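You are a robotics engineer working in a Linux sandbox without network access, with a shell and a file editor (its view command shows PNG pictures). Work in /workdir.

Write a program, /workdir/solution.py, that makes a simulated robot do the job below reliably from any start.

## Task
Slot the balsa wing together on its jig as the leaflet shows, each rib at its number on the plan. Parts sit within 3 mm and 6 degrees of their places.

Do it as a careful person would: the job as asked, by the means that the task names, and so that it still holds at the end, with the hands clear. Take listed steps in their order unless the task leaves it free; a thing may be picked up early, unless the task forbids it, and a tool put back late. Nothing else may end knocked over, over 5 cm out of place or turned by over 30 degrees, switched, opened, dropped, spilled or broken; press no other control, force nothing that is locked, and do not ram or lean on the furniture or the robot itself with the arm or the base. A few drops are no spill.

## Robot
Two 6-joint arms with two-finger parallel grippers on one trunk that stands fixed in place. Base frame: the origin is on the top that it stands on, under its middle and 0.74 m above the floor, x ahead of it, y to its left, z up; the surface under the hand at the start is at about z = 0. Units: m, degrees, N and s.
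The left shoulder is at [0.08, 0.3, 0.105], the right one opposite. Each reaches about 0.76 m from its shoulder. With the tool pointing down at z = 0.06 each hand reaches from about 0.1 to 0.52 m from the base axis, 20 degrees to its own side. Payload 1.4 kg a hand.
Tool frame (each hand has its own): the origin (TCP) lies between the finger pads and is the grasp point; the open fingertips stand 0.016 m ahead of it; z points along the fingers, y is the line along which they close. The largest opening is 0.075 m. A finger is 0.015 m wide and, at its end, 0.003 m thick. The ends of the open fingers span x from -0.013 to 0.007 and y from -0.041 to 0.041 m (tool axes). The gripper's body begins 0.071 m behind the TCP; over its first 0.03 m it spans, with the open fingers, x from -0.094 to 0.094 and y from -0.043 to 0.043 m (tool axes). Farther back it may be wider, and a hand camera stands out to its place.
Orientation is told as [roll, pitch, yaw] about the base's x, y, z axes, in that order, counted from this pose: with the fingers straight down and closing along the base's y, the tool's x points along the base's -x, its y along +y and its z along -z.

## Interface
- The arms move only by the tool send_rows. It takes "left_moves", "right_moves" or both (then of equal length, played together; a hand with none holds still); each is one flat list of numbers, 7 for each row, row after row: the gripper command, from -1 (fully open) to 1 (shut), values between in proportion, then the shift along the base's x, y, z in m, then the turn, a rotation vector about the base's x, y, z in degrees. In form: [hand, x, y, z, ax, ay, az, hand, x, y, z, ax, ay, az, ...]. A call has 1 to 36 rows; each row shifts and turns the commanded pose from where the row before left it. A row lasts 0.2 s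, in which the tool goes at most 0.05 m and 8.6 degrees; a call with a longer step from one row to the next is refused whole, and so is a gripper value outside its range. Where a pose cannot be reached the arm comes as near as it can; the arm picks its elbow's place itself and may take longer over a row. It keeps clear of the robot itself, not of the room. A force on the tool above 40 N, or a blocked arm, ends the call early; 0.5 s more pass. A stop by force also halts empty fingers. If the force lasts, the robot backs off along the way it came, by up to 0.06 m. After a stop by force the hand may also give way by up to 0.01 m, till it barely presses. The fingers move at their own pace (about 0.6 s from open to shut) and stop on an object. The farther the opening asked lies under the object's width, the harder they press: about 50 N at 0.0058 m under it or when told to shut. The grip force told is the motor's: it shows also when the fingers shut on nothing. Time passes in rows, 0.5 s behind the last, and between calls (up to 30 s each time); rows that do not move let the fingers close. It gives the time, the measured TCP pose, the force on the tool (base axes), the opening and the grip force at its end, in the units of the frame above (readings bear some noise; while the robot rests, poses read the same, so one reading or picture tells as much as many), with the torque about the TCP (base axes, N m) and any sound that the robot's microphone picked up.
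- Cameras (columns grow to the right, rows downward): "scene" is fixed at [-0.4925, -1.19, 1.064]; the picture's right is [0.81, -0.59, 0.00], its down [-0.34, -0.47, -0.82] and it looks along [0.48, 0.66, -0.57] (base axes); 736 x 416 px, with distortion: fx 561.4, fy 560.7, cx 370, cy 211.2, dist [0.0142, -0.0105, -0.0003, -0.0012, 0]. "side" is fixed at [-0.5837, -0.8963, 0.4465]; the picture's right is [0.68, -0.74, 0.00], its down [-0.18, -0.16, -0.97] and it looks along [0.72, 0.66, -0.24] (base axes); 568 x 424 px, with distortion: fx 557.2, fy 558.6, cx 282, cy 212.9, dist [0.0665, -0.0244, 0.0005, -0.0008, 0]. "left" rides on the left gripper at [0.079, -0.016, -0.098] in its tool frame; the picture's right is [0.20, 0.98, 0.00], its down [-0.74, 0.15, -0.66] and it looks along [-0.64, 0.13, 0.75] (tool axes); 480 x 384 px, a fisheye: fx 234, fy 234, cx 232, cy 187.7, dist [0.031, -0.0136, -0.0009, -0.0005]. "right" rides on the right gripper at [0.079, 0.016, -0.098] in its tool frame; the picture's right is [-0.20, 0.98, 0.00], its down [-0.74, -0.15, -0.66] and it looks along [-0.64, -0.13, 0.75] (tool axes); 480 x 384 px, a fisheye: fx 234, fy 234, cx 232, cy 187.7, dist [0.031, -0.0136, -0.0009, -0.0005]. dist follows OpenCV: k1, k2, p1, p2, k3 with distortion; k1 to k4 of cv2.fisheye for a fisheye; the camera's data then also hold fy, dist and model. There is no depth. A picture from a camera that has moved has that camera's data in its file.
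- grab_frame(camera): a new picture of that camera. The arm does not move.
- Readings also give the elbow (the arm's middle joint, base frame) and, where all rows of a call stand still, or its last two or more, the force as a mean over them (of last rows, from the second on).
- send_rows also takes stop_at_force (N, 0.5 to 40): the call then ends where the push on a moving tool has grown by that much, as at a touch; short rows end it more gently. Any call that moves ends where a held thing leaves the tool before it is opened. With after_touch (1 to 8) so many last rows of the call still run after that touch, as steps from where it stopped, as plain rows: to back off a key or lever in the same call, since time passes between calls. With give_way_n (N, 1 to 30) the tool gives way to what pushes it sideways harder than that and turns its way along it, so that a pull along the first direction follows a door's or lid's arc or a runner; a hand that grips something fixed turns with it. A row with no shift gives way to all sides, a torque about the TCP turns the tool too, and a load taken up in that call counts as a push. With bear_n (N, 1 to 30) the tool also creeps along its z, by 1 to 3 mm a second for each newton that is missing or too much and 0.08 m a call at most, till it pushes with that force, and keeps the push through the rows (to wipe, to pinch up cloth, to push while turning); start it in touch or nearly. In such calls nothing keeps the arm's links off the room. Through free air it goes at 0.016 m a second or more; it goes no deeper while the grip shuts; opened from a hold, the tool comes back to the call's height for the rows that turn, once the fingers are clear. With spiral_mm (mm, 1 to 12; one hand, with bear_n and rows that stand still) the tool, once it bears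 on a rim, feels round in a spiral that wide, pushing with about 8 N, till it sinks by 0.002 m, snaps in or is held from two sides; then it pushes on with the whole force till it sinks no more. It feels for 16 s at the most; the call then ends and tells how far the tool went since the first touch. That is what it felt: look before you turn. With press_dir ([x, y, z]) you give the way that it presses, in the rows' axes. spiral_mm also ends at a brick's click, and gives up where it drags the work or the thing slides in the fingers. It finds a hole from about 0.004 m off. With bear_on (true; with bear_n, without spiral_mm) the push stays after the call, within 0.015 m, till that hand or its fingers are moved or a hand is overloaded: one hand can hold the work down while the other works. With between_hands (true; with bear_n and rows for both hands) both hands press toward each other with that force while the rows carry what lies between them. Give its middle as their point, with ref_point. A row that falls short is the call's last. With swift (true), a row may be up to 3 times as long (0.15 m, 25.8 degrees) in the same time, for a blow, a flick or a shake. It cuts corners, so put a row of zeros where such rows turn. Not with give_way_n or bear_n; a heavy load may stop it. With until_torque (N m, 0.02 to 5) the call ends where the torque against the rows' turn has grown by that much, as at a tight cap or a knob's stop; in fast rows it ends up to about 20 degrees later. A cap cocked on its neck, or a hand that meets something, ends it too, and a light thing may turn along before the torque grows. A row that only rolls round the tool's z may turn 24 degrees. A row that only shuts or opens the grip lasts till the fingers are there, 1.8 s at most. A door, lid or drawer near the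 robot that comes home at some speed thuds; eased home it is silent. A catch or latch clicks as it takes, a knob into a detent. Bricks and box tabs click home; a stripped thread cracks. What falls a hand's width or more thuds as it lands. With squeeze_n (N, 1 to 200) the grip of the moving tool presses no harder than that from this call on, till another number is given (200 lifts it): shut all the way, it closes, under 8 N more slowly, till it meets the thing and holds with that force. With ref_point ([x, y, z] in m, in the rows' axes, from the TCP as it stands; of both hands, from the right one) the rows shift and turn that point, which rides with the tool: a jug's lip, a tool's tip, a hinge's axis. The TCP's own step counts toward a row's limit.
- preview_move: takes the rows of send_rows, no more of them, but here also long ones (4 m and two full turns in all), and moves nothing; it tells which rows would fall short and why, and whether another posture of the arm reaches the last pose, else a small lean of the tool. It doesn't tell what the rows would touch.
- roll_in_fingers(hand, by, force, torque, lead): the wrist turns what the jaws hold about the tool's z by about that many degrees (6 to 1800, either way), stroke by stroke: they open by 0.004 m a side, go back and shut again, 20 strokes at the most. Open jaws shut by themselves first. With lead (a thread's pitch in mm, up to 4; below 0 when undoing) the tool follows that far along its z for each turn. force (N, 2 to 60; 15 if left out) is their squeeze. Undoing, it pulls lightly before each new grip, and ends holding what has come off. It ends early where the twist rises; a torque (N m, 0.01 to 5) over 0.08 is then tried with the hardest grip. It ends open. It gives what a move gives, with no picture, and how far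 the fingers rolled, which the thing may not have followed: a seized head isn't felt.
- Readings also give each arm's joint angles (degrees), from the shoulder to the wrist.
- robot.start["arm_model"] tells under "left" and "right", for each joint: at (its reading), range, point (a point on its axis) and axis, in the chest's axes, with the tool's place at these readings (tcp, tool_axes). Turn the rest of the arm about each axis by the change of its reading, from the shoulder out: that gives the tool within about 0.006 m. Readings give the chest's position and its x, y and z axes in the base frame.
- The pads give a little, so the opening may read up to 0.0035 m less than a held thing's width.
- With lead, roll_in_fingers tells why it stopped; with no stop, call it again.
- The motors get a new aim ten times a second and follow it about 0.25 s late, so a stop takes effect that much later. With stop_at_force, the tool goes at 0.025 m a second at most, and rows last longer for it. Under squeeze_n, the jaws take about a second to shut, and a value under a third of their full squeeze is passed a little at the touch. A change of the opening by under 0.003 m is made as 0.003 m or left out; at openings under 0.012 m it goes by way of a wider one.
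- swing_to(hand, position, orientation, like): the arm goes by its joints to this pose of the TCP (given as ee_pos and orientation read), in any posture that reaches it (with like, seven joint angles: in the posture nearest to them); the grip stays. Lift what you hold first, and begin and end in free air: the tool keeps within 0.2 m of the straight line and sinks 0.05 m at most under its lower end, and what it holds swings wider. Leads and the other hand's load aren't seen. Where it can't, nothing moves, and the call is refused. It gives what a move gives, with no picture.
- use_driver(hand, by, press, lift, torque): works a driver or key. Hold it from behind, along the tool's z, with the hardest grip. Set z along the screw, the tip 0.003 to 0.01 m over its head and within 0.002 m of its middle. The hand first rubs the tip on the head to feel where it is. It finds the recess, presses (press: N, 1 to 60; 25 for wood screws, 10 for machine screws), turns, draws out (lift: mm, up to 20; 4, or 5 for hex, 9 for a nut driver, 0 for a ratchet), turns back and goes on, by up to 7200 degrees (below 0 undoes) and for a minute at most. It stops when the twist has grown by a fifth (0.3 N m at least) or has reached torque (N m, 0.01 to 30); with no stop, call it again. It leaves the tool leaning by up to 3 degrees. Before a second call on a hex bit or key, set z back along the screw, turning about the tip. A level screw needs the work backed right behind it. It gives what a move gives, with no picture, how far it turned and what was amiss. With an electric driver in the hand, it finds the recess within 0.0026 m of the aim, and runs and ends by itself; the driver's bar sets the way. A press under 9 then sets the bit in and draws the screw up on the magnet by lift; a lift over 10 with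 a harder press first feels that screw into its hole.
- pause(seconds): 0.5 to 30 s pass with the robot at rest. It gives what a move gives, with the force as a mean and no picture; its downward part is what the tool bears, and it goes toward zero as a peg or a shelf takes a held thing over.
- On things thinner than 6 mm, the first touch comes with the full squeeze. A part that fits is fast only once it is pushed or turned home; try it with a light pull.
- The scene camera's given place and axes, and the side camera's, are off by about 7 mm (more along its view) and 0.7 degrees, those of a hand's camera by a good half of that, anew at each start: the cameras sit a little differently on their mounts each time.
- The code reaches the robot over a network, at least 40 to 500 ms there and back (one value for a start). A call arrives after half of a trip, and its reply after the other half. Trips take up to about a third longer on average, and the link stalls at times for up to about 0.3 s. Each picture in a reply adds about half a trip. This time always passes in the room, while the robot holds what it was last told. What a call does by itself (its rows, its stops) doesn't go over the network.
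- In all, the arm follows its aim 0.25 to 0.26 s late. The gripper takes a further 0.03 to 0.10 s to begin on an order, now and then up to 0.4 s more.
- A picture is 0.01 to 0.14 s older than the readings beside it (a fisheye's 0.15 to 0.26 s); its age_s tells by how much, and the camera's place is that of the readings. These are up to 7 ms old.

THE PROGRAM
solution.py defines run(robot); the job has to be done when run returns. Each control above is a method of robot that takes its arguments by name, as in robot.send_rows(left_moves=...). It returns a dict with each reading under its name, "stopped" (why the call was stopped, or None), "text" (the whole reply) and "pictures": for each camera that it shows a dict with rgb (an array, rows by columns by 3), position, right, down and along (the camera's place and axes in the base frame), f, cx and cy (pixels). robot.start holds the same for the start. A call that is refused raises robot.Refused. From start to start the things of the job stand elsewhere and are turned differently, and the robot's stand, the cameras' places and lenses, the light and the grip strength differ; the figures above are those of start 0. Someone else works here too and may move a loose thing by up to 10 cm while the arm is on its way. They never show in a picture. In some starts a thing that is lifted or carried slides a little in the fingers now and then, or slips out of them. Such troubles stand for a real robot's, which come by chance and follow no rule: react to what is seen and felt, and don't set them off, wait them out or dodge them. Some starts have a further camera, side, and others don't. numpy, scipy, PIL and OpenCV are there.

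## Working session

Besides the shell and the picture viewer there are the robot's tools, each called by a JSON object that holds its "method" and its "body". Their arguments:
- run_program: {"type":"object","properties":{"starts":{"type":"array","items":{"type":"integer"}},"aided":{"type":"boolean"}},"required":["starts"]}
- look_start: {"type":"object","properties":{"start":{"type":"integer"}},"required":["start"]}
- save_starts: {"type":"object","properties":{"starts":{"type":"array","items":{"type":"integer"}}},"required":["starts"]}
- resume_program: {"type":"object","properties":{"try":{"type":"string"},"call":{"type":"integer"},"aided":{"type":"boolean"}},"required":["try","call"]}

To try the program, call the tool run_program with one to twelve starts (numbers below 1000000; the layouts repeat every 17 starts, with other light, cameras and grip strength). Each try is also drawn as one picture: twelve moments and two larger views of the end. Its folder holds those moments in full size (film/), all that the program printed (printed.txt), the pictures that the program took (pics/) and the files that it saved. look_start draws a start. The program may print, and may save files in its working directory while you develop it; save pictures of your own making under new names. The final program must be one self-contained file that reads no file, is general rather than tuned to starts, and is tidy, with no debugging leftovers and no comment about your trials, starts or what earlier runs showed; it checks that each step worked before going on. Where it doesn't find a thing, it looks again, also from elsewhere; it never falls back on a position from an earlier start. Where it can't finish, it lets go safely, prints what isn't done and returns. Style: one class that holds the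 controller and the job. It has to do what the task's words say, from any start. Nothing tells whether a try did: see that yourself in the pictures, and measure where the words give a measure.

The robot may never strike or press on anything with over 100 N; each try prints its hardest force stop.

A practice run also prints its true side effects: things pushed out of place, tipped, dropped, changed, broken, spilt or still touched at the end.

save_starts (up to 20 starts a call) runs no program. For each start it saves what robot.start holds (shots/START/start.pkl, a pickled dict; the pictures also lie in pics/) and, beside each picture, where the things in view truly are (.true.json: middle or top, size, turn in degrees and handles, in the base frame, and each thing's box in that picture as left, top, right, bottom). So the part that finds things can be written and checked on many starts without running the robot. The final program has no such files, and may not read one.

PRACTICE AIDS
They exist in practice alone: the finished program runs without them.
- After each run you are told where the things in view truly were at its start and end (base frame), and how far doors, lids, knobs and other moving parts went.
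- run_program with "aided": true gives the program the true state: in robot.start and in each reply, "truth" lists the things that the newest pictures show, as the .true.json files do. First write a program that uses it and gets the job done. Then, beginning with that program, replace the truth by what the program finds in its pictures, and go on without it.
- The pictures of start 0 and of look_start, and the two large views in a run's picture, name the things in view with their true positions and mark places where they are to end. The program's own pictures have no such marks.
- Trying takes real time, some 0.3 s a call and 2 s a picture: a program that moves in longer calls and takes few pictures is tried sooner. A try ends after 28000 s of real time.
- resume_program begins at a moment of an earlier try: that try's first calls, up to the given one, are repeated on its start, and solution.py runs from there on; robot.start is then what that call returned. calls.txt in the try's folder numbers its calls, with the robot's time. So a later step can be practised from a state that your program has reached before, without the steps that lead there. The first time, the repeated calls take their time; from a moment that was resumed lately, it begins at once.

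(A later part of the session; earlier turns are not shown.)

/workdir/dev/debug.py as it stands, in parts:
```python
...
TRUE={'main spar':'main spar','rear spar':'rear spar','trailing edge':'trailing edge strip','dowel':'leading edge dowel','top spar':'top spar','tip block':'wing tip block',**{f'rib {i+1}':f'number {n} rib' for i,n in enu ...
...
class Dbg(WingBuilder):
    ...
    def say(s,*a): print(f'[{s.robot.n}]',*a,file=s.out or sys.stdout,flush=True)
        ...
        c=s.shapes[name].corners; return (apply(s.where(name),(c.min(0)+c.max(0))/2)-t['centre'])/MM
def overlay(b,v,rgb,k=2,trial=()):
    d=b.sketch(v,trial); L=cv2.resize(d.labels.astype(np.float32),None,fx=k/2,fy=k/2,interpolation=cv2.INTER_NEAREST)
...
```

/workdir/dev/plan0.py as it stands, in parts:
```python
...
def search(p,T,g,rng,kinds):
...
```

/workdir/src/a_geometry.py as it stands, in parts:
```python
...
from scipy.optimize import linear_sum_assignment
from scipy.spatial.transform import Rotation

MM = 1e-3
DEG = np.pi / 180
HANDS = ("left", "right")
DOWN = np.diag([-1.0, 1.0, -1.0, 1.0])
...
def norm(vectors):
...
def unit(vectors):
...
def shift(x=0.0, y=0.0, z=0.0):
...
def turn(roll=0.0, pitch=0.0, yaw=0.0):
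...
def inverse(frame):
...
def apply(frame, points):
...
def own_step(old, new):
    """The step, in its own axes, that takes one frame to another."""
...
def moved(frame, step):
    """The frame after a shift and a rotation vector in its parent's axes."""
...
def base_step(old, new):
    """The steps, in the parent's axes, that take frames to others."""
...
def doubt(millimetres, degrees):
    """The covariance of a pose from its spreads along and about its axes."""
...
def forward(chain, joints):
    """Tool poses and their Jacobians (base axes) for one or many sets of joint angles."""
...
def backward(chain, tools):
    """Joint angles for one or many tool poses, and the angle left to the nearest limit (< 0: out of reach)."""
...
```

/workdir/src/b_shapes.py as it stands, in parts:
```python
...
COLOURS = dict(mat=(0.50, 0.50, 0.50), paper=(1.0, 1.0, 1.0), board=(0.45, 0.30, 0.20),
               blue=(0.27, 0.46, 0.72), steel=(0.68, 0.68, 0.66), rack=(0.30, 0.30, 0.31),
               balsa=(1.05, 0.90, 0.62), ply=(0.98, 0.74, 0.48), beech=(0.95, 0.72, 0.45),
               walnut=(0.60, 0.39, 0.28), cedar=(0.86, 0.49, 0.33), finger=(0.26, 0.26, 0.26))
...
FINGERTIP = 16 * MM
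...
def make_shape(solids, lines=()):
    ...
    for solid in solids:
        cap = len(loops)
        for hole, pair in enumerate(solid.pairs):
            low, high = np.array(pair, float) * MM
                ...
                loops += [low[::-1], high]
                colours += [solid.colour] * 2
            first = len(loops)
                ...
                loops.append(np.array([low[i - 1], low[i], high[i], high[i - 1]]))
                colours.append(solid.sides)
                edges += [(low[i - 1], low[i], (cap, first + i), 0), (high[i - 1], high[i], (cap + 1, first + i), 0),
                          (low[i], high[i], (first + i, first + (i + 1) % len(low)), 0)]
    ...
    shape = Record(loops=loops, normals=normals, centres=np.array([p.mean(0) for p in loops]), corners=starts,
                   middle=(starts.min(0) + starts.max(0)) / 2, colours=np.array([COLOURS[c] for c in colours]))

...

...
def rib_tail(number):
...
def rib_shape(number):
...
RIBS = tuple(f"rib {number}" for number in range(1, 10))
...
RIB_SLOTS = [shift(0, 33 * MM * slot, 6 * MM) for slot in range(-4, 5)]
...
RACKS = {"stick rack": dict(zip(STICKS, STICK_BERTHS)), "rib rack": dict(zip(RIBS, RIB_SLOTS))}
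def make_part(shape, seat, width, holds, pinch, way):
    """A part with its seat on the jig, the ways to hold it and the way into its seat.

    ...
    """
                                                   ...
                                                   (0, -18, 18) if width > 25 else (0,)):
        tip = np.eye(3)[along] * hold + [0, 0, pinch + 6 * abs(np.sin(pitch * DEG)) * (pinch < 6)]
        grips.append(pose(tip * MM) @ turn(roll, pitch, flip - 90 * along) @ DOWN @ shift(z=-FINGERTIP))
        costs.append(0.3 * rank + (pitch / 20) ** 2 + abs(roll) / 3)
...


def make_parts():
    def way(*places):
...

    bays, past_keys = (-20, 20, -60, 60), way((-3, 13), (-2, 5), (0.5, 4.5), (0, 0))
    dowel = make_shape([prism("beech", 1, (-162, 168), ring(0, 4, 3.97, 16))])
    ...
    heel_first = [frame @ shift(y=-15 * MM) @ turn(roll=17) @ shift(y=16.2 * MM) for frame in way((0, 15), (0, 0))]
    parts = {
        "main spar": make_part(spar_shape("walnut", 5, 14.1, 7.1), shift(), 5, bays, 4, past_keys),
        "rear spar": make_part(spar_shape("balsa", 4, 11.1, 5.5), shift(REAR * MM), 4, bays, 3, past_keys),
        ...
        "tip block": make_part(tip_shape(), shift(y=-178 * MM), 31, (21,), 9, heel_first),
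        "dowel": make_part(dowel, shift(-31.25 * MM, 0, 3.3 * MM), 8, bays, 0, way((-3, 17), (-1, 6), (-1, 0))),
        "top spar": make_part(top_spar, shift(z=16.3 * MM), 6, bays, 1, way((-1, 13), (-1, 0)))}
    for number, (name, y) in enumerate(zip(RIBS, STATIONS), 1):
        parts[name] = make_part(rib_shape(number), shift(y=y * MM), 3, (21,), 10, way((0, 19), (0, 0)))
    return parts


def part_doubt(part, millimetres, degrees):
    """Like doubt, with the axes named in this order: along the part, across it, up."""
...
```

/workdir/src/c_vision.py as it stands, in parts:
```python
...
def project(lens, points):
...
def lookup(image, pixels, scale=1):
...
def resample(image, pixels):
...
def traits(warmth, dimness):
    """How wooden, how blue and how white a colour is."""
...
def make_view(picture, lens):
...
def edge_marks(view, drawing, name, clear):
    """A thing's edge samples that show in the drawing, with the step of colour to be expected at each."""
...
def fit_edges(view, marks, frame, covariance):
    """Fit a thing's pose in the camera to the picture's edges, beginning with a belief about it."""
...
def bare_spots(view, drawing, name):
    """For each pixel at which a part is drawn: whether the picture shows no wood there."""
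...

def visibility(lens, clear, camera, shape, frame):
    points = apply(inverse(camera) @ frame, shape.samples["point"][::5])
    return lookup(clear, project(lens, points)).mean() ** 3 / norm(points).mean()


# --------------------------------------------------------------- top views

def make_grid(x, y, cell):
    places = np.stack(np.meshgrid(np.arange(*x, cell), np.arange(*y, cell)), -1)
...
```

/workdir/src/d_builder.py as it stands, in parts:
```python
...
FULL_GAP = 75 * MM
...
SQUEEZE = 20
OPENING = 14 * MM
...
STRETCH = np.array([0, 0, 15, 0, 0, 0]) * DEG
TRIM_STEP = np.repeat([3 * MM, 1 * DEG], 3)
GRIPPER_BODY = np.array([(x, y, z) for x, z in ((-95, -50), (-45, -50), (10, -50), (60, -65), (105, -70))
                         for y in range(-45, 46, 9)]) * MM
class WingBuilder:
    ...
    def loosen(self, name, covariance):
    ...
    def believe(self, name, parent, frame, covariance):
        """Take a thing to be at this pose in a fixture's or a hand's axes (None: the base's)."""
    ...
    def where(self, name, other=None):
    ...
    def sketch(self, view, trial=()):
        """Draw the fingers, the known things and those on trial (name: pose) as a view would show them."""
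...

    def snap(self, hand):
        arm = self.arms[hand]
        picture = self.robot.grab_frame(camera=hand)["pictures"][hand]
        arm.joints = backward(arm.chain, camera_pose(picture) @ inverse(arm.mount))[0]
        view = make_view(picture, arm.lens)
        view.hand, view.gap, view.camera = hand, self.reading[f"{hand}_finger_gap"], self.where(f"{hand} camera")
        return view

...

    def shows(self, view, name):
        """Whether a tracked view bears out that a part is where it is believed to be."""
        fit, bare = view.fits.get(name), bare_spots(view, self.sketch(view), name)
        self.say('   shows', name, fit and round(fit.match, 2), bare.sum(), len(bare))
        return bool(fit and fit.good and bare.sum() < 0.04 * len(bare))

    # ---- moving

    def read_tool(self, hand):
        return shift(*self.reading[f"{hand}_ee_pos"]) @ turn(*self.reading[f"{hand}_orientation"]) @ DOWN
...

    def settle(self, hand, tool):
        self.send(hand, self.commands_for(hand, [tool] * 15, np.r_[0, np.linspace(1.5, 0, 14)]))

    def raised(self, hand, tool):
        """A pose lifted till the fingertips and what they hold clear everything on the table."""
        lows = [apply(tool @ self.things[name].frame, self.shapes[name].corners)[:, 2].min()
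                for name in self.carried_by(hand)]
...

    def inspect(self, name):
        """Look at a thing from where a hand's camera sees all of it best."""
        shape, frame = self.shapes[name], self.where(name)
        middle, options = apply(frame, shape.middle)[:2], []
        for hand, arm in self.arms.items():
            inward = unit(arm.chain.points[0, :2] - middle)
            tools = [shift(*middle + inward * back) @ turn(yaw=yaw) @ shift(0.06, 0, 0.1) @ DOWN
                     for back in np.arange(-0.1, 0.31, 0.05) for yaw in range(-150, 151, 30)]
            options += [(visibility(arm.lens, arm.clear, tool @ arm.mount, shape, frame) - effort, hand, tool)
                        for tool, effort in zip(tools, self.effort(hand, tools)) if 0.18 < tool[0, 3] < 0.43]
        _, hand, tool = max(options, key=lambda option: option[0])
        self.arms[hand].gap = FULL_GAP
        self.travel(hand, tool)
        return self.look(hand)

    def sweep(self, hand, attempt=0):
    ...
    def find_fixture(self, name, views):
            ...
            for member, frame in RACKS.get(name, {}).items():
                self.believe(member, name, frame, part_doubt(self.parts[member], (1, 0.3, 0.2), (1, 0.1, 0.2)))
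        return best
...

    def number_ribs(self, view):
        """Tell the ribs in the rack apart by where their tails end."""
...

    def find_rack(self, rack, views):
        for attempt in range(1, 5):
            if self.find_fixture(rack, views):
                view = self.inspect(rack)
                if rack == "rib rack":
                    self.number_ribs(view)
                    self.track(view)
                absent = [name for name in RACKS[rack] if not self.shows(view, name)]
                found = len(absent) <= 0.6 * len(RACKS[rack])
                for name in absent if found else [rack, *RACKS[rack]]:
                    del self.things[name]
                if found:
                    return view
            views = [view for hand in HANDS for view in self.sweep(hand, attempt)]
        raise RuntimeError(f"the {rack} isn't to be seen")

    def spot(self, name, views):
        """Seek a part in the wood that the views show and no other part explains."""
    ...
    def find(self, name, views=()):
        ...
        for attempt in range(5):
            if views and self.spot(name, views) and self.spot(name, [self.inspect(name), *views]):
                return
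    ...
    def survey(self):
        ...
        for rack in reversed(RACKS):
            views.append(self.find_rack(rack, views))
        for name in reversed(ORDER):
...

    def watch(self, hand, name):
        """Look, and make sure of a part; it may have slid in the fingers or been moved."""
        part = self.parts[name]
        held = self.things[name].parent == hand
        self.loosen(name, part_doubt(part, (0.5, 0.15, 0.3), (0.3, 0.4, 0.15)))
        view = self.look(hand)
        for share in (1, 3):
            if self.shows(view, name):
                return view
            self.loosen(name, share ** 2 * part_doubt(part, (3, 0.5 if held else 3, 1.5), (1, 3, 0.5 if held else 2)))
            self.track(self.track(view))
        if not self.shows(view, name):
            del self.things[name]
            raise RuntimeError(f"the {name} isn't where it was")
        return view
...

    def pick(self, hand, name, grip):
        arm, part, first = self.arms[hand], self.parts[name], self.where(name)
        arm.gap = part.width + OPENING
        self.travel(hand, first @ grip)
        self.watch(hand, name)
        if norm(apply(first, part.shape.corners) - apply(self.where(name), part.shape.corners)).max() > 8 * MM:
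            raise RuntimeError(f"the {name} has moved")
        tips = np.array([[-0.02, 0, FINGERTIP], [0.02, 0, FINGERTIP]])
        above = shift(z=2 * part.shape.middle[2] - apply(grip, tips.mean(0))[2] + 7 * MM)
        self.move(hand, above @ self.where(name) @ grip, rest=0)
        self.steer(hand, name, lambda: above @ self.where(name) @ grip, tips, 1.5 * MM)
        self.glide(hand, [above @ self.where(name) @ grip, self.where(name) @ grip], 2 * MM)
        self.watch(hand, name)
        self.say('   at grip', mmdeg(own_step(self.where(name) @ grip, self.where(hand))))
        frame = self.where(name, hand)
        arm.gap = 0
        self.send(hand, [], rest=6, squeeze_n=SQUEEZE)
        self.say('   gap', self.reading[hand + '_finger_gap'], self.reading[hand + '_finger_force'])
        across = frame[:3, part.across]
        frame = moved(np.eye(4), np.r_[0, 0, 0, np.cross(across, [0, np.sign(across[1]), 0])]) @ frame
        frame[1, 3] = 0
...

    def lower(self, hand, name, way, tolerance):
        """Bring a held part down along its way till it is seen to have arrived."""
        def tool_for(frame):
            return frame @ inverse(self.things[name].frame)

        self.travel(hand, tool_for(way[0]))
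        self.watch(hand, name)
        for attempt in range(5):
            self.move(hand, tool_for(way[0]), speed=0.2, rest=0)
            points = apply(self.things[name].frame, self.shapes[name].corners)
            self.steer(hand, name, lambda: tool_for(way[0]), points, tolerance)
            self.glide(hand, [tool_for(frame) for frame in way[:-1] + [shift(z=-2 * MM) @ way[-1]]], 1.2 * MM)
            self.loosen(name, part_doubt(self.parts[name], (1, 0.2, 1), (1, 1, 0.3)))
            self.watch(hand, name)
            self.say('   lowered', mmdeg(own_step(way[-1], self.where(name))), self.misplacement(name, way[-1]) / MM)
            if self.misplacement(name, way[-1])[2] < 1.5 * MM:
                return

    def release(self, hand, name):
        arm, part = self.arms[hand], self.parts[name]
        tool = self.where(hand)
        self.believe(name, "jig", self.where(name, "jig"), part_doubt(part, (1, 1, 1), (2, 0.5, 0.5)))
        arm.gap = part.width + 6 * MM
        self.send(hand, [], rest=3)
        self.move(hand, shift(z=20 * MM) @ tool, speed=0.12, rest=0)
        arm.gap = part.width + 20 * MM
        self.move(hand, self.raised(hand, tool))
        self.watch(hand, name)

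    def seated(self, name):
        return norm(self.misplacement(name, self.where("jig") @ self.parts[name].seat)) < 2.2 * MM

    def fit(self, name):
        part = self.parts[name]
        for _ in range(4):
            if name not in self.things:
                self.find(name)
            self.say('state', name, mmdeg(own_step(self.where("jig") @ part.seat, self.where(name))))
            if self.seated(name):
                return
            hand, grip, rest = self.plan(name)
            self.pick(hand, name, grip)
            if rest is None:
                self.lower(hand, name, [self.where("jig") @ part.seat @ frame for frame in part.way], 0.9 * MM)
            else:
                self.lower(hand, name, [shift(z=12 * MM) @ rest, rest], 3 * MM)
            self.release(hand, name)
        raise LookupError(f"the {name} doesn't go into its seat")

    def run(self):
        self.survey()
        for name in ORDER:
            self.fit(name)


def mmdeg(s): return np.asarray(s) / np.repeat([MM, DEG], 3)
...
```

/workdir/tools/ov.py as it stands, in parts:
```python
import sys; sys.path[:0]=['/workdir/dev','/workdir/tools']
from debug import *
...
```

View /workdir/v/m.png

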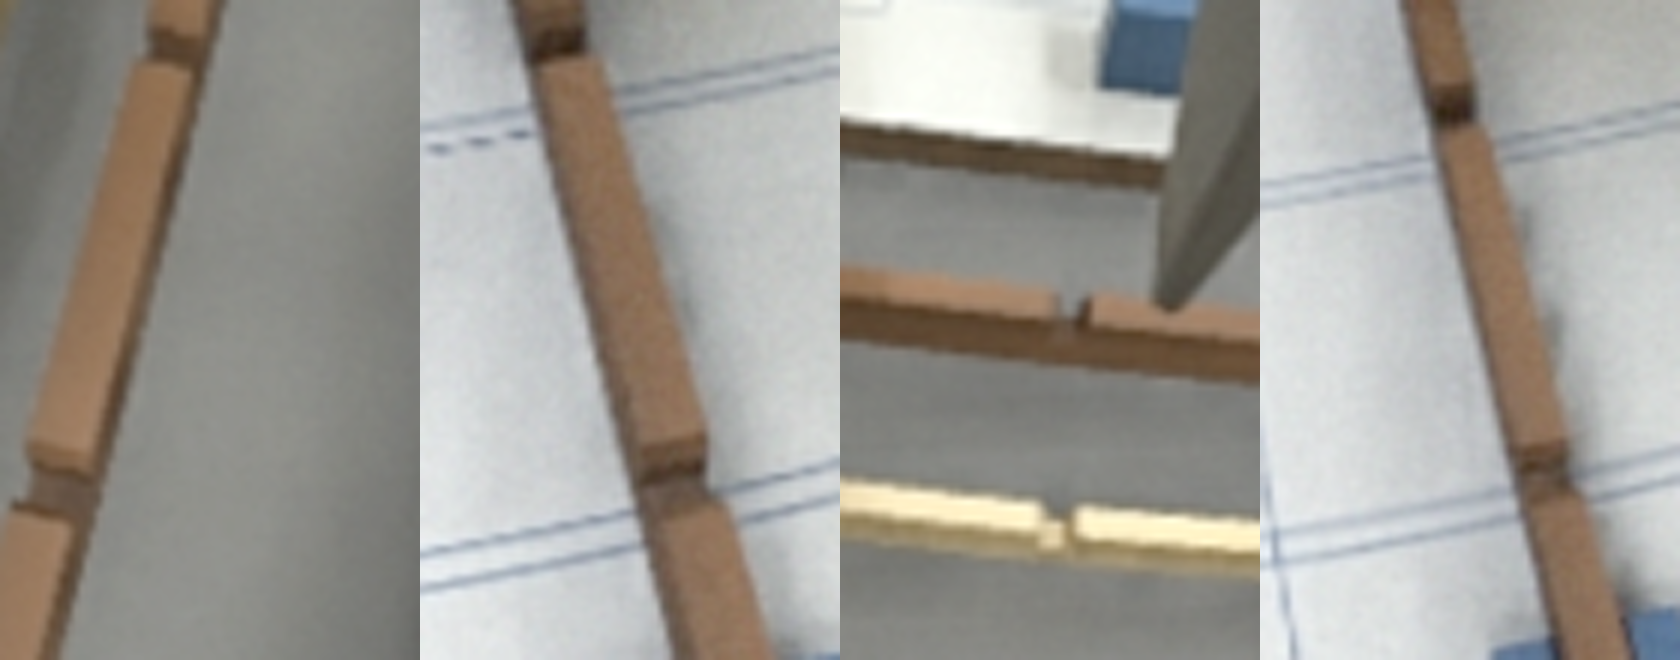

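```bash
cd /workdir && cat > tools/ed.py <<'E'
import re
def sub(path,old,new,count=1):
    s=open(path).read(); assert s.count(old)>=1,('missing',old[:70]); assert count!=1 or s.count(old)==1,('multiple',old[:70])
    open(path,'w').write(s.replace(old,new))
def defn(path,name,new):
    """Replace a function or method (empty text deletes it)."""
    s=open(path).read(); m=re.search(r'^( *)def '+name+r'\(',s,re.M); assert m,name
    ind=len(m.group(1)); e=re.search(r'\n\n+(?= {0,%d}\S)'%ind,s[m.start():]); end=m.start()+e.start() if e else len(s.rstrip())
    if not new.strip(): s=s[:m.start()]+s[m.start()+e.end():]
    else: s=s[:m.start()]+new.strip('\n')+s[end:]
    open(path,'w').write(s)
A,B,C,D=['/workdir/src/'+n for n in('a_geometry.py','b_shapes.py','c_vision.py','d_builder.py')]
E
cat > /tmp/e1.py <<'E'
import sys; sys.path.insert(0,'/workdir/tools')
from ed import *
sub(A,"from scipy.spatial.transform import Rotation","from scipy.spatial import ConvexHull\nfrom scipy.spatial.transform import Rotation")
sub(B,"        cap = len(loops)\n","        cap, hull = len(loops), ConvexHull(np.vstack(solid.pairs[0])).equations\n")
sub(B,"colours += [solid.colour] * 2","colours += [COLOURS[solid.colour]] * 2")
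sub(B,"                colours.append(solid.sides)\n","""                recess = -(hull @ [*loops[-1].mean(0) / MM, 1]).max()
                colours.append(np.multiply(COLOURS[solid.sides], max(1 - 0.11 * recess, 0.55)))
""")
sub(B,"colours=np.array([COLOURS[c] for c in colours]))","colours=np.array(colours))")
sub(B,"@ DOWN @ shift(z=-FINGERTIP))","@ DOWN @ shift(3 * MM, 0, -FINGERTIP))")
sub(B,"[0, 0, pinch + 6 * abs(np.sin(pitch * DEG)) * (pinch < 6)]","[0, 0, pinch + 8 * abs(np.sin(pitch * DEG)) * (pinch < 6)]")
sub(B,"bays, past_keys = (-20, 20, -60, 60), way((-3, 13), (-2, 5), (0.5, 4.5), (0, 0))","bays, past_stop = (-20, 20, -60, 60), way((-6, 15), (-1.5, 9), (0, 3), (0, 0))")
sub(B,"past_keys","past_stop",2)
sub(B,"way((-3, 17), (-1, 6), (-1, 0))","way((-6, 17), (-1.5, 11), (-1, 0))")
sub(B,"way((-1, 13), (-1, 0))","way((-2, 14), (-1, 0))")
sub(B,"""        parts[name] = make_part(rib_shape(number), shift(y=y * MM), 3, (21,), 10, way((0, 19), (0, 0)))""",
"""        parts[name] = make_part(rib_shape(number), shift(y=y * MM), 3, (21,), 10, nose_first)""")
sub(B,"    parts = {\n","    nose_first = [shift(z=z * MM) @ turn(pitch=pitch) for z, pitch in ((19, -1.5), (4, -1.5), (0, 0))]\n    parts = {\n")

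defn(C,'visibility','''
def visibility(lens, clear, camera, shape, frame):
    """How well a camera sees a shape: all of it, from near by and from its side."""
    frame = inverse(camera) @ frame
    points = apply(frame, shape.samples["point"][::5])
    side = abs(unit(apply(frame, shape.middle)) @ frame[:3, np.ptp(shape.corners, axis=0)[:2].argmin()])
    return lookup(clear, project(lens, points)).mean() ** 3 * (0.4 + min(side, 0.55)) / norm(points).mean()
''')

defn(D,'snap','''
    def snap(self, hand):
        view = make_view(self.robot.grab_frame(camera=hand)["pictures"][hand], self.arms[hand].lens)
        view.hand, view.gap, view.camera = hand, self.reading[f"{hand}_finger_gap"], self.where(f"{hand} camera")
        return view
''')
defn(D,'inspect','''
    def inspect(self, name):
        """Bring an open hand to where its camera sees a part best."""
        shape, frame = self.shapes[name], self.where(name)
        tools = [shift(*apply(frame, shape.middle)[:2]) @ turn(yaw=yaw) @ shift(x, y, 0.09) @ DOWN
                 for x, y, yaw in product(np.arange(-0.15, 0.1, 0.04), np.arange(-0.16, 0.17, 0.04), range(-150, 151, 30))]
        tools, options = [tool for tool in tools if 0.17 < tool[0, 3] < 0.43], []
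        for hand, arm in self.arms.items():
            options += [(visibility(arm.lens, arm.clear, tool @ arm.mount, shape, frame) / (4 + arm.parked + effort),
                         hand, tool) for tool, effort in zip(tools, self.effort(hand, tools)) if effort < np.inf]
        _, hand, tool = max(options, key=lambda option: option[0])
        self.arms[hand].gap = FULL_GAP
        self.travel(hand, tool)
        return hand
''')
defn(D,'number_ribs','''
    def number_ribs(self, views):
        """Tell the ribs in the rack apart by where their tails end."""
        reach, seen = np.arange(60.0, 112.0, 0.5), 0
        line = np.c_[reach, 0 * reach, 0 * reach + 5] * MM
        wanted = np.array([np.tanh(rib_tail(number) + 0.5 - reach) for number in range(1, 10)])
        for view in views:
            rack = inverse(view.camera) @ self.where("rib rack")
            points = np.array([apply(rack @ slot, line) for slot in RIB_SLOTS])
            pixels = project(view.lens, points)
            trust = lookup(view.clear, pixels) * (unit(points) @ rack[:3, 2]) ** 6
            seen = seen + (2 * resample(view.traits[..., 0], pixels) - 1) * trust
        self.say('tails', (109.5 - (60 + (np.sign(seen) + 1).sum(1) / 4 - .5)) / 4.5)
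        for name, slot in zip(RIBS, linear_sum_assignment(-wanted @ np.sign(seen).T)[1]):
            self.believe(name, "rib rack", RIB_SLOTS[slot], part_doubt(self.parts[name], *PLAY))
''')
sub(D,"part_doubt(self.parts[member], (1, 0.3, 0.2), (1, 0.1, 0.2))","part_doubt(self.parts[member], *PLAY)")
defn(D,'find_rack','''
    def find_rack(self, rack, views):
        for attempt in range(1, 5):
            if self.find_fixture(rack, views):
                views = [self.look(self.inspect(name)) for name in list(RACKS[rack])[1::3]]
                if rack == "rib rack":
                    self.number_ribs(views)
                absent = [name for name in RACKS[rack] if not any(self.shows(view, name) for view in views)]
                found = len(absent) <= 0.6 * len(RACKS[rack])
                self.say('absent', absent)
                for name in absent if found else [rack, *RACKS[rack]]:
                    del self.things[name]
                if found:
                    return views
            views = [view for hand in HANDS for view in self.sweep(hand, attempt)]
        raise LookupError(f"the {rack} isn't to be seen")
''')
sub(D,"views.append(self.find_rack(rack, views))","views += self.find_rack(rack, views)")
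sub(D,"[self.inspect(name), *views]","[self.look(self.inspect(name)), *views]")
defn(D,'shows','''
    def shows(self, view, name):
        """Whether a view bears out that a part is where it is believed to be."""
        drawing = self.sketch(view)
        marks, bare = edge_marks(view, drawing, name, view.clear), bare_spots(view, drawing, name)
        fit = marks and fit_edges(view, marks, drawing.placed[name][1], doubt(0.4, 0.1))
        self.say('   shows', name, fit and round(fit.match, 2), fit and round(fit.size), bare.sum(), len(bare))
        return bool(fit and fit.match > 0.36 and fit.size > 8 and bare.sum() < 0.04 * len(bare))
''')
sub(D,"TRIM_STEP = np.repeat([3 * MM, 1 * DEG], 3)\n","""TRIM_STEP = np.repeat([5 * MM, 1.5 * DEG], 3)
PLAY = (1, 0.3, 0.2), (1, 0.1, 0.2)
SLIDE = (3, 0.1, 1.2), (0.2, 2, 0.1)
SHOVE = (3, 2, 1.5), (2, 1, 1)
""")
defn(D,'watch','''
    def watch(self, hand, name):
        """Look, and make sure of a part; it may have slid in the fingers or been moved."""
        change = part_doubt(self.parts[name], *(SLIDE if self.things[name].parent == hand else SHOVE))
        self.loosen(name, change / 25)
        view = self.look(hand)
        for share in (1, 9, 0):
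            if self.shows(view, name):
                return view
            self.loosen(name, share * change)
            self.track(self.track(view))
        del self.things[name]
        raise RuntimeError(f"the {name} isn't where it was")
''')
defn(D,'steer','''
    def steer(self, hand, name, aim, tolerance):
        """Settle, look and correct till the fingertips, and the line that they pinch, lie close to aim()."""
        arm, line = self.arms[hand], np.array([[-0.07, 0, FINGERTIP], [0.07, 0, FINGERTIP]])
        for gain in (0.8, 0.5, 0.4, 0.4):
            tool = aim()
            self.settle(hand, tool)
            self.watch(hand, name)
            meant = self.where(f"{hand} foot") @ forward(arm.chain, backward(arm.chain, arm.command)[0] + arm.offset)[0]
            arm.trim += gain * (base_step(self.where(hand), meant) - arm.trim).clip(-TRIM_STEP, TRIM_STEP)
            self.say('   steer', mmdeg(base_step(tool, self.where(hand))), 'aim', mmdeg(base_step(tool, aim())), 'trim', mmdeg(arm.trim))
            if norm(apply(tool, line) - apply(aim(), line)).max() > 25 * MM:
                raise RuntimeError(f"the {name} has moved")
            if norm((apply(self.where(hand), line) - apply(aim(), line)) * [1, 1, 0.6]).max() < tolerance:
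                break
''')
defn(D,'settle','''
    def settle(self, hand, tool):
        """Go to a pose near by and shake the joints free of their friction."""
        self.move(hand, tool, speed=0.3, rest=0)
        self.send(hand, self.commands_for(hand, [tool] * 10, np.linspace(1.2, 0, 10)))
''')
defn(D,'pick','''
    def pick(self, hand, name, grip):
        arm, part = self.arms[hand], self.parts[name]
        arm.gap = part.width + OPENING
        self.travel(hand, self.where(name) @ grip)
        self.steer(hand, name, lambda: self.raised(hand, self.where(name) @ grip), 5 * MM)
        self.steer(hand, name, lambda: self.where(name) @ grip, 1.6 * MM)
        frame = self.where(name, hand)
        arm.gap = 0
        self.send(hand, [], rest=6, squeeze_n=SQUEEZE)
        self.say('   gap', self.reading[hand + '_finger_gap'], self.reading[hand + '_finger_force'], self.reading[hand + '_contact_force'])
        across = frame[:3, part.across]
        frame = moved(np.eye(4), np.r_[0, 0, 0, np.cross(across, [0, np.sign(across[1]), 0])]) @ frame
        frame[1, 3] = 0
        self.believe(name, hand, frame, part_doubt(part, (0.7, 0.3, 0.5), (0.5, 0.3, 0.3)))
        tool = self.where(hand)
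        self.send(hand, self.commands_for(hand, [shift(z=z * MM) @ tool for z in range(2, 22, 3)], 0.5), rest=0)
        self.move(hand, self.raised(hand, tool), speed=0.5, rest=0)
        self.say('   gap', self.reading[hand + '_finger_gap'], self.reading[hand + '_finger_force'], self.reading[hand + '_contact_force'])
''')
defn(D,'glide','''
    def work_down(self, hand, tools, reach):
        """Follow poses downward a little at a time; where the part rests on a rim, feel round in growing circles."""
        heights = np.array([tool[2, 3] for tool in tools[::-1]]) - tools[-1][2, 3]
        steps = np.array([base_step(tools[-1], tool) for tool in tools[::-1]])
        height = asked = heights[-1]
        radius = 0
        while height > 0.9 * MM and radius < 6 * MM:
            rows = np.arange(16 if radius else 6)
            goal = max(height - (3 if radius else 4.5) * MM, -2 * MM)
            levels, asked = np.interp(rows, [-1, 3], [asked, goal]), goal
            path = np.array([np.interp(levels, heights, step) for step in steps.T])
            circles = [np.cos(rows * np.pi / 3), np.sin(rows * np.pi / 3), np.sin(rows * np.pi / 2) / reach]
            path[2] = levels
            path[[0, 1, 5]] += radius * np.interp(rows, [-1, 1, 9, 15], [0, 1, 1, 0]) * circles
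            shake = np.interp(rows[::-1], [0, 2], [0, 0.5])
            self.send(hand, self.commands_for(hand, [moved(tools[-1], step) for step in path.T], shake), rest=0)
            earlier, height = height, self.where(hand)[2, 3] - tools[-1][2, 3]
            self.say('     down r', round(radius / MM, 1), 'asked', round(asked / MM, 1), mmdeg(base_step(tools[-1], self.where(hand))), self.reading[hand + '_contact_force'])
            radius = 0 if earlier - height > 1.2 * MM else max(radius, MM) + 1.4 * MM
        self.send(hand, self.commands_for(hand, [shift(z=height - 1.5 * MM) @ tools[-1]] * 5, np.linspace(0.6, 0, 5)))
''')
defn(D,'lower','''
    def lower(self, hand, name, way, tolerance):
        """Bring a held part down along its way till it is seen to have arrived."""
        def tool_for(frame):
            return frame @ inverse(self.things[name].frame)

        self.travel(hand, tool_for(way[0]))
        for attempt in range(3):
            self.loosen(name, part_doubt(self.parts[name], (3, 0, 0.3), (0, 0.3, 0)))
            before = self.things[name].frame
            self.watch(hand, name)
            self.say('   held', mmdeg(own_step(before, self.things[name].frame)))
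            self.steer(hand, name, lambda: tool_for(way[0]), tolerance)
            self.work_down(hand, [tool_for(frame) for frame in way], np.ptp(self.shapes[name].corners) / 1.5)
            self.watch(hand, name)
            self.say('   lowered', mmdeg(own_step(way[-1], self.where(name))), 'tool', mmdeg(base_step(tool_for(way[-1]), self.where(hand))))
            if self.where(hand)[2, 3] - tool_for(way[-1])[2, 3] < 2.2 * MM:
                return
''')
defn(D,'release','''
    def release(self, hand, name):
        arm, part = self.arms[hand], self.parts[name]
        tool = self.where(hand)
        self.believe(name, "jig", self.where(name, "jig"), part_doubt(part, (2, 1, 1.5), (1, 1.5, 0.5)))
        arm.gap = part.width + 6 * MM
        self.send(hand, self.commands_for(hand, [tool]), rest=3)
        self.move(hand, tool @ shift(z=-20 * MM), speed=0.15, rest=0)
        self.move(hand, self.raised(hand, self.where(hand)), rest=0)
        self.watch(self.inspect(name), name)
''')
defn(D,'fit','''
    def fit(self, name):
        part = self.parts[name]
        for _ in range(5):
            try:
                if name not in self.things:
                    self.find(name)
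                self.say('state', name, mmdeg(own_step(self.where("jig") @ part.seat, self.where(name))), 'truth', self.truly(name))
                if self.seated(name):
                    self.believe(name, "jig", part.seat, part_doubt(part, *PLAY))
                    return
                hand, grip, rest = self.plan(name)
                self.pick(hand, name, grip)
                if rest is None:
                    self.lower(hand, name, [self.where("jig") @ part.seat @ frame for frame in part.way], 1.6 * MM)
                else:
                    self.lower(hand, name, [shift(z=10 * MM) @ rest, rest], 5 * MM)
                self.release(hand, name)
            except RuntimeError as trouble:
                self.say('TROUBLE', trouble)
                print(trouble)
        raise LookupError(f"the {name} doesn't go into its seat")
''')
sub(D,"< 2.2 * MM\n\n    def fit","< 2.6 * MM\n\n    def fit")
sub('/workdir/dev/debug.py',"def overlay(","""    def truly(s,name):
        t=s.robot.truth.get(TRUE[name])
        if not t: return None
        c=apply(s.parts[name].seat,s.shapes[name].corners); y=-0.0105+0.1*(s.where('jig')[1,3]>0.04)
        return (np.array(t['centre'])-(c.min(0)+c.max(0))/2-[0.271,y,0])/MM,t['yaw'],t['tilt'],t['foot_top_z']
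def overlay(""")
E
python /tmp/e1.py && ./mk && cat solution.py && python tools/ov.py 10 12 2 ov 39 120 224 242
```

```text
import sys; sys.path.insert(0,'/workdir/dev')
from debug import *
def run(robot): go(robot)
[39]   look l le:68/79 stra:52/326 masp:67/264 resp:68/266 tred:24/32! do:58/161 tosp:81/244
[120]   look l stra:33/161! ji:62/135 masp:75/82 resp:60/129 tred:52/200 tibl:67/49 do:47/91 tosp:67/157
[224]   look r ji:70/184s4 masp:63/82 tibl:0/115!
[242]   look r ri:71/90 ji:69/185s4 masp:62/150 tibl:1/107!
```

{"method": "run_program", "body": {"starts": [12,0,7], "aided": true}}

```text
start 12: the program ran to its end; ended at 354 s after 177 calls; force stops 0; side effects: wing rear spar is still touched; picture: runs/011_start12/film.png
truly, at the start (base frame, m): number one rib middle [0.388, -0.329, 0.018], turned 180.0 degrees; number two rib middle [0.289, -0.326, 0.018], turned -180.0 degrees; number three rib middle [0.454, -0.324, 0.018], turned 180.0 degrees; number four rib middle [0.223, -0.322, 0.018], turned -180.0 degrees; number five rib middle [0.355, -0.32, 0.018], turned -180.0 degrees; number six rib middle [0.487, -0.317, 0.018], turned -180.0 degrees; number seven rib middle [0.256, -0.315, 0.018], turned -180.0 degrees; number eight rib middle [0.421, -0.313, 0.018], turned -180.0 degrees; number nine rib middle [0.322, -0.311, 0.018], turned -180.0 degrees; main spar middle [0.381, 0.222, 0.019], turned 0.0 degrees; rear spar middle [0.381, 0.254, 0.018], turned 0.0 degrees; trailing edge strip middle [0.38, 0.372, 0.016], turned 6.0 degrees; leading edge dowel middle [0.383, 0.286, 0.016], turned 0.0 degrees; top spar middle [0.383, 0.32, 0.016], turned 0.0 degrees; wing tip block middle [0.459, -0.022, 0.008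], turned -6.0 degrees; black gear middle [0.343, -0.51, 0.019], turned -90.0 degrees
truly, at the end (base frame, m): number one rib middle [0.388, -0.329, 0.018], turned 180.0 degrees; number two rib middle [0.289, -0.326, 0.018], turned -180.0 degrees; number three rib middle [0.454, -0.324, 0.018], turned 180.0 degrees; number four rib middle [0.223, -0.322, 0.018], turned -180.0 degrees; number five rib middle [0.355, -0.32, 0.018], turned -180.0 degrees; number six rib middle [0.487, -0.317, 0.018], turned -180.0 degrees; number seven rib middle [0.256, -0.315, 0.018], turned -180.0 degrees; number eight rib middle [0.421, -0.313, 0.018], turned -180.0 degrees; number nine rib middle [0.322, -0.311, 0.018], turned -180.0 degrees; main spar middle [0.271, -0.014, 0.019], turned -90.0 degrees; rear spar middle [0.278, 0.383, 0.111], turned 108.0 degrees; trailing edge strip middle [0.38, 0.372, 0.016], turned 6.0 degrees; leading edge dowel middle [0.383, 0.286, 0.016], turned 0.0 degrees; top spar middle [0.383, 0.32, 0.016], turned 0.0 degrees; wing tip block middle [0.423, -0.095, 0.008], turned 0.0 degrees; black gear middle [0.343, -0.51, 0.019], turned -90.0 degrees
the rear spar isn't where it was
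Traceback (most recent call last):
  File "/workdir/dev/debug.py", line 105, in go
    try: (job or cls.run)(b)
         ~~~~~~~~~~~~~~~~^^^
  File "/workdir/dev/wing.py", line 1322, in run
    self.fit(name)
    ~~~~~~~~^^^^^^
  File "/workdir/dev/wing.py", line 1302, in fit
    self.find(name)
    ~~~~~~~~~^^^^^^
  File "/workdir/dev/wing.py", line 1131, in find
    raise LookupError(f"the {name} isn't to be seen")
LookupError: the rear spar isn't to be seen
calls 177 sim 354.2 cpu 69 wall 477

start 0: the program ran to its end; ended at 1550 s after 794 calls; force stops 0; side effects: none; picture: runs/011_start0/film.png
truly, at the start (base frame, m): number one rib middle [0.388, -0.329, 0.018], turned 180.0 degrees; number two rib middle [0.289, -0.326, 0.018], turned -180.0 degrees; number three rib middle [0.454, -0.324, 0.018], turned 180.0 degrees; number four rib middle [0.223, -0.322, 0.018], turned -180.0 degrees; number five rib middle [0.355, -0.32, 0.018], turned -180.0 degrees; number six rib middle [0.487, -0.317, 0.018], turned -180.0 degrees; number seven rib middle [0.256, -0.315, 0.018], turned -180.0 degrees; number eight rib middle [0.421, -0.313, 0.018], turned -180.0 degrees; number nine rib middle [0.322, -0.311, 0.018], turned -180.0 degrees; main spar middle [0.261, 0.022, 0.019], turned 129.0 degrees; rear spar middle [0.381, 0.254, 0.018], turned 0.0 degrees; trailing edge strip middle [0.38, 0.372, 0.016], turned 6.0 degrees; leading edge dowel middle [0.383, 0.286, 0.016], turned 0.0 degrees; top spar middle [0.383, 0.32, 0.016], turned 0.0 degrees; wing tip block middle [0.452, -0.018, 0.008], turned 9.0 degrees; black gear middle [0.343, -0.51, 0.019], turned -90.0 degrees
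truly, at the end (base frame, m): number one rib middle [0.304, 0.15, 0.024], turned -90.0 degrees; number two rib middle [0.302, 0.11, 0.024], turned -90.0 degrees; number three rib middle [0.3, 0.07, 0.024], turned -90.0 degrees; number four rib middle [0.298, 0.03, 0.024], turned -90.0 degrees; number five rib middle [0.295, -0.01, 0.024], turned -90.0 degrees; number six rib middle [0.293, -0.05, 0.024], turned -90.0 degrees; number seven rib middle [0.291, -0.09, 0.024], turned -90.0 degrees; number eight rib middle [0.289, -0.13, 0.024], turned -90.0 degrees; number nine rib middle [0.287, -0.17, 0.024], turned -90.0 degrees; main spar middle [0.271, -0.013, 0.019], turned -90.0 degrees; rear spar middle [0.317, -0.014, 0.018], turned -90.0 degrees; trailing edge strip middle [0.364, -0.007, 0.016], turned -90.0 degrees; leading edge dowel middle [0.383, 0.286, 0.016], turned 0.0 degrees; top spar middle [0.383, 0.32, 0.016], turned 0.0 degrees; wing tip block middle [0.471, -0.093, 0.015], turned -55.0 degrees; wing leaflet middle [0.623, -0.001, 0.133], turned -89.0 degrees
the rib 1 isn't where it was
the rib 1 isn't where it was
the rib 4 isn't where it was
the tip block isn't where it was
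the right arm stopped: a move fell short
the right arm stopped: a move fell short
the tip block isn't where it was
the tip block isn't where it was
Traceback (most recent call last):
  File "/workdir/dev/debug.py", line 105, in go
    try: (job or cls.run)(b)
         ~~~~~~~~~~~~~~~~^^^
  File "/workdir/dev/wing.py", line 1322, in run
    self.fit(name)
    ~~~~~~~~^^^^^^
  File "/workdir/dev/wing.py", line 1317, in fit
    raise LookupError(f"the {name} doesn't go into its seat")
LookupError: the tip block doesn't go into its seat
calls 794 sim 1549.3 cpu 175 wall 2095

start 7: the program ran to its end; ended at 774 s after 404 calls; force stops 0; side effects: none; picture: runs/011_start7/film.png
truly, at the start (base frame, m): number one rib middle [0.388, -0.229, 0.018], turned 180.0 degrees; number two rib middle [0.289, -0.226, 0.018], turned -180.0 degrees; number three rib middle [0.454, -0.224, 0.018], turned 180.0 degrees; number four rib middle [0.223, -0.222, 0.018], turned -180.0 degrees; number five rib middle [0.355, -0.22, 0.018], turned -180.0 degrees; number six rib middle [0.487, -0.217, 0.018], turned -180.0 degrees; number seven rib middle [0.256, -0.215, 0.018], turned -180.0 degrees; number eight rib middle [0.421, -0.213, 0.018], turned -180.0 degrees; number nine rib middle [0.322, -0.211, 0.018], turned -180.0 degrees; main spar middle [0.296, 0.096, 0.019], turned 118.0 degrees; rear spar middle [0.381, 0.354, 0.018], turned 0.0 degrees; trailing edge strip middle [0.38, 0.472, 0.016], turned 6.0 degrees; leading edge dowel middle [0.383, 0.386, 0.016], turned 0.0 degrees; top spar middle [0.383, 0.42, 0.016], turned 0.0 degrees; wing tip block middle [0.465, 0.028, 0.008], turned 3.0 degrees; black gear middle [0.343, -0.41, 0.019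], turned -90.0 degrees
truly, at the end (base frame, m): number one rib middle [0.388, -0.229, 0.018], turned 180.0 degrees; number two rib middle [0.289, -0.226, 0.018], turned -180.0 degrees; number three rib middle [0.454, -0.224, 0.018], turned 180.0 degrees; number four rib middle [0.223, -0.222, 0.018], turned -180.0 degrees; number five rib middle [0.355, -0.22, 0.018], turned -180.0 degrees; number six rib middle [0.487, -0.217, 0.018], turned -180.0 degrees; number seven rib middle [0.256, -0.215, 0.018], turned -180.0 degrees; number eight rib middle [0.421, -0.213, 0.018], turned -180.0 degrees; number nine rib middle [0.322, -0.211, 0.018], turned -180.0 degrees; main spar middle [0.271, 0.087, 0.023], turned 90.0 degrees; rear spar middle [0.381, 0.354, 0.018], turned 0.0 degrees; trailing edge strip middle [0.38, 0.472, 0.016], turned 6.0 degrees; leading edge dowel middle [0.383, 0.386, 0.016], turned 0.0 degrees; top spar middle [0.383, 0.42, 0.016], turned 0.0 degrees; wing tip block middle [0.465, 0.028, 0.008], turned 3.0 degrees; ball bearing middle [0.233, -0.41, 0.017], turned -90.0 degrees
Traceback (most recent call last):
  File "/workdir/dev/debug.py", line 105, in go
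    try: (job or cls.run)(b)
         ~~~~~~~~~~~~~~~~^^^
  File "/workdir/dev/wing.py", line 1322, in run
    self.fit(name)
    ~~~~~~~~^^^^^^
  File "/workdir/dev/wing.py", line 1317, in fit
    raise LookupError(f"the {name} doesn't go into its seat")
LookupError: the main spar doesn't go into its seat
calls 404 sim 773.4 cpu 77 wall 1122
```

```bash
cd /workdir && cat > tools/dl.sh <<'E'
#!/bin/bash
# dl.sh run start from to pattern
f=$(printf "/workdir/runs/%03d_start%s/dbg.txt" $1 $2)
awk -v a=$3 -v b=$4 '{n=substr($1,2)+0; if(n>=a&&n<=b) print}' $f | grep -E "$5" | sed -E 's/([0-9]\.[0-9])[0-9]+([] ,])/\1\2/g; s/ +/ /g; s/\[ /[/g; s/ \]/]/g' | cut -c1-${6:-150}
E
chmod +x tools/dl.sh; grep -E "state|plan|TROUBLE|tails|absent" runs/011_start0/dbg.txt | sed -E 's/ +/ /g; s/array//g' | cut -c1-150
```

```text
[40] tails [ 4.22 8.22 3.44 10.11 6.33 0.78 7.78 2.67 5.78]
[40] absent []
[45] absent ['main spar']
[49] state main spar [ -7.63 29.2 0.42 -0.81 -0.21 -141.37] truth (([-10. , 36. , -0.05]), 129.0, 0, [0.012, 0.026])
[49] plan main spar right grip 13 0.0 direct 0.0 None
[111] state main spar [ 0.32 -1.31 3.95 -0.03 -0.53 -0.01] truth (([ 0. , -1. , 3.95]), -90.0, 0, [0.016, 0.03])
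[111] plan main spar left grip 4 0.0 direct 0.0 None
[143] state main spar [-0.29 -0.23 -0.05 -0.05 1.54 -0.05] truth (([ 0. , 0. , -0.05]), -90.0, 0, [0.012, 0.026])
[143] state rear spar [ 60.59 263.76 0.26 0.04 -0.05 90.03] truth (([ 64. , 268. , 0.45]), 0.0, 0, [0.012, 0.023])
[143] plan rear spar left grip 4 0.1 direct 0.1 None
[175] state rear spar [-0.08 0.15 0.15 -0.12 -0.96 -0.07] truth (([0. , 1. , 0.45]), -90.0, 0, [0.012, 0.023])
[175] state trailing edge [-24.41 381.64 0.34 -0.32 0.26 96.46] truth (([ 15.5 , 379.5 , 0.45]), 6.0, 0, [0.012, 0.019])
[175] plan trailing edge left grip 3 0.2 direct 0.2 None
[202] state trailing edge [-0.23 0.43 0.14 -0.08 0.18 -0.02] truth (([-0.5 , 0.5 , 0.45]), -90.0, 0, [0.012, 0.019])
[202] state rib 1 [ 116.99 -445.01 -6.16 -0.05 -0.03 -90.02] truth (([ 83.5, -478.5, -6. ]), 180.0, 0, [0.006, 0.03])
[202] plan rib 1 right grip 15 1.1 direct 1.1 None
[216] TROUBLE the rib 1 isn't where it was
[236] state rib 1 [ 117.08 -444.61 -6.11 -0.06 0.1 -90.01] truth (([ 83.5, -478.5, -6. ]), 180.0, 0, [0.006, 0.03])
[236] plan rib 1 right grip 15 1.1 direct 1.1 None
[243] TROUBLE the rib 1 isn't where it was
[263] state rib 1 [ 117.17 -444.69 -6.04 0.47 -0.18 -89.97] truth (([ 83.5, -478.5, -6. ]), 180.0, 0, [0.006, 0.03])
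[263] plan rib 1 right grip 15 1.1 direct 1.1 None
[291] state rib 1 [ 0.2 -0.61 -0.1 -0.32 -0.8 -0.47] truth (([ 0.5, -0.5, 0. ]), -90.0, 0, [0.012, 0.036])
[291] state rib 2 [ 17.88 -404.76 -5.89 -0.34 0.31 -89.87] truth (([ -13.25, -435.5 , -6. ]), -180.0, 0, [0.006, 0.03])
[291] plan rib 2 right grip 3 0.5 direct 0.5 None
[324] state rib 2 [ 0.52 0. 2.29 1.22 -2.42 -0.61] truth (([-0.25, -0.5 , 4. ]), -91.0, 3, [0.012, 0.043])
[324] plan rib 2 left grip 4 0.0 direct 0.0 None
[355] state rib 2 [ 0.15 1.05 1.76 1.15 -0.5 0.63] truth (([-0.25, 0.5 , 0. ]), -90.0, 0, [0.012, 0.036])
[355] plan rib 2 left grip 4 0.0 direct 0.0 None
[382] state rib 2 [-0.22 -0.79 0.43 -0.37 -0.31 -0.18] truth (([-0.25, 0.5 , 0. ]), -90.0, 0, [0.012, 0.036])
[382] state rib 3 [ 183.48 -364.71 -6.06 0.35 -0.38 -90.13] truth (([ 154. , -393.5, -6. ]), 180.0, 0, [0.006, 0.03])
[382] plan rib 3 right grip 3 0.2 direct 0.2 None
[410] state rib 3 [ 0.63 -0.85 0.9 -0.52 0.15 -0.12] truth (([1. , 0.5, 0. ]), -90.0, 0, [0.012, 0.036])
[410] state rib 4 [ -48.31 -324.78 -5.61 -0.61 0.6 -89.72] truth (([ -74.75, -351.5 , -6. ]), -180.0, 0, [0.006, 0.03])
[410] plan rib 4 right grip 4 0.0 direct 0.0 None
[428] TROUBLE the rib 4 isn't where it was
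[448] state rib 4 [ -41.42 -432.91 -11.93 0.01 0.07 -26.81] truth (([ -43.75, -444.5 , -12. ]), -117.0, 0, [0.0, 0.024])
[448] plan rib 4 right grip 4 0.0 direct 0.0 None
[476] state rib 4 [-0.18 -0.8 0.65 -0.47 -0.35 -0.32] truth (([-0.75, 0.5 , 0. ]), -90.0, 0, [0.012, 0.036])
[476] state rib 5 [ 83.95 -284.77 -5.87 -0.03 0.03 -90.02] truth (([ 59.5, -309.5, -6. ]), -180.0, 0, [0.006, 0.03])
[476] plan rib 5 right grip 4 0.0 direct 0.0 None
[507] state rib 5 [ 0.47 -1.05 1.47 -1.55 -0.23 -0.29] truth (([0.5, 0.5, 0. ]), -90.0, 0, [0.012, 0.036])
[507] state rib 6 [ 216.2 -244.77 -5.9 0.05 -0.06 -90.11] truth (([ 193.75, -266.5 , -6. ]), -180.0, 0, [0.006, 0.03])
[507] plan rib 6 right grip 4 0.0 direct 0.0 None
[534] state rib 6 [ 0.27 -0.4 0.73 -1.58 -0.45 -0.47] truth (([-0.25, 0.5 , 0. ]), -90.0, 0, [0.012, 0.036])
[534] state rib 7 [ -15.2 -204.78 -5.72 -0.27 0.35 -89.9 ] truth (([ -35. , -224.5, -6. ]), -180.0, 0, [0.006, 0.03])
[534] plan rib 7 right grip 4 0.0 direct 0.0 None
[562] state rib 7 [-0.12 -0.55 0.96 -0.21 -0.17 -0.39] truth (([-0. , 0.5, 0. ]), -90.0, 0, [0.012, 0.036])
[562] state rib 8 [ 150.03 -164.81 -5.77 -0.04 0.07 -90.05] truth (([ 132.25, -182.5 , -6. ]), -180.0, 0, [0.006, 0.03])
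[562] plan rib 8 right grip 4 0.0 direct 0.0 None
[593] state rib 8 [ 0.26 -0.52 0.91 -0.63 -0.43 -0.48] truth (([0.25, 0.5 , 0. ]), -90.0, 0, [0.012, 0.036])
[593] state rib 9 [ 50.9 -124.84 -5.8 -0.1 0.01 -90. ] truth (([ 35.5, -140.5, -6. ]), -180.0, 0, [0.006, 0.03])
[593] plan rib 9 right grip 4 0.0 direct 0.0 None
[621] state rib 9 [ 0.77 1.3 1.93 1.33 -1. 0.55] truth (([-0.5, 0.5, 0. ]), -90.0, 0, [0.012, 0.036])
[621] plan rib 9 right grip 4 0.0 direct 0.0 None
[682] state rib 9 [ 0.26 -1.02 2.13 -0.26 -0.68 -0.25] truth (([-0.5, 0.5, 0. ]), -90.0, 0, [0.012, 0.036])
[682] plan rib 9 right grip 4 0.0 direct 0.0 None
[709] state rib 9 [ 0.93 0.73 1.2 0.94 -0.4 0.23] truth (([0.5, 0.5, 0. ]), -90.0, 0, [0.012, 0.036])
[709] state tip block [184.58 145.38 -12. -0. -0.01 98.93] truth (([156.75, 171.1 , -12. ]), 9.0, 0, [0.0, 0.016])
[709] plan tip block right grip 9 1.0 direct 1.0 None
[713] TROUBLE the tip block isn't where it was
[733] state tip block [217.62 85.24 -12.35 -0.19 -0.28 97.28] truth (([190.75, 111.1 , -12. ]), 7.0, 0, [0.0, 0.016])
[733] plan tip block right grip 39 0.5 direct 7.9 (([ 451.98, -121.9 , 0. ]), -92)
[753] TROUBLE the right arm stopped: a move fell short
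[753] state tip block [241.72 90.11 45.7 -4.56 -4.26 147.04] truth (([197.75, 104.1 , 44. ]), 57.0, 5, [0.052, 0.077])
[753] plan tip block right grip 18 2.5 direct 2.5 None
[754] TROUBLE the right arm stopped: a move fell short
[754] state tip block [257.16 105.68 55.03 -9.74 -7.93 151.63] truth (([170.75, 92.1 , -12. ]), 35.0, 0, [0.0, 0.016])
[754] plan tip block right grip 36 0.2 direct 11.9 (([ 451.98, -121.9 , 0. ]), -92)
[758] TROUBLE the tip block isn't where it was
[778] state tip block [209.04 71.39 -12.42 0.61 -0.86 126.07] truth (([170.75, 92.1 , -12. ]), 35.0, 0, [0.0, 0.016])
[778] plan tip block right grip 15 0.2 direct 0.2 None
[794] TROUBLE the tip block isn't where it was
```

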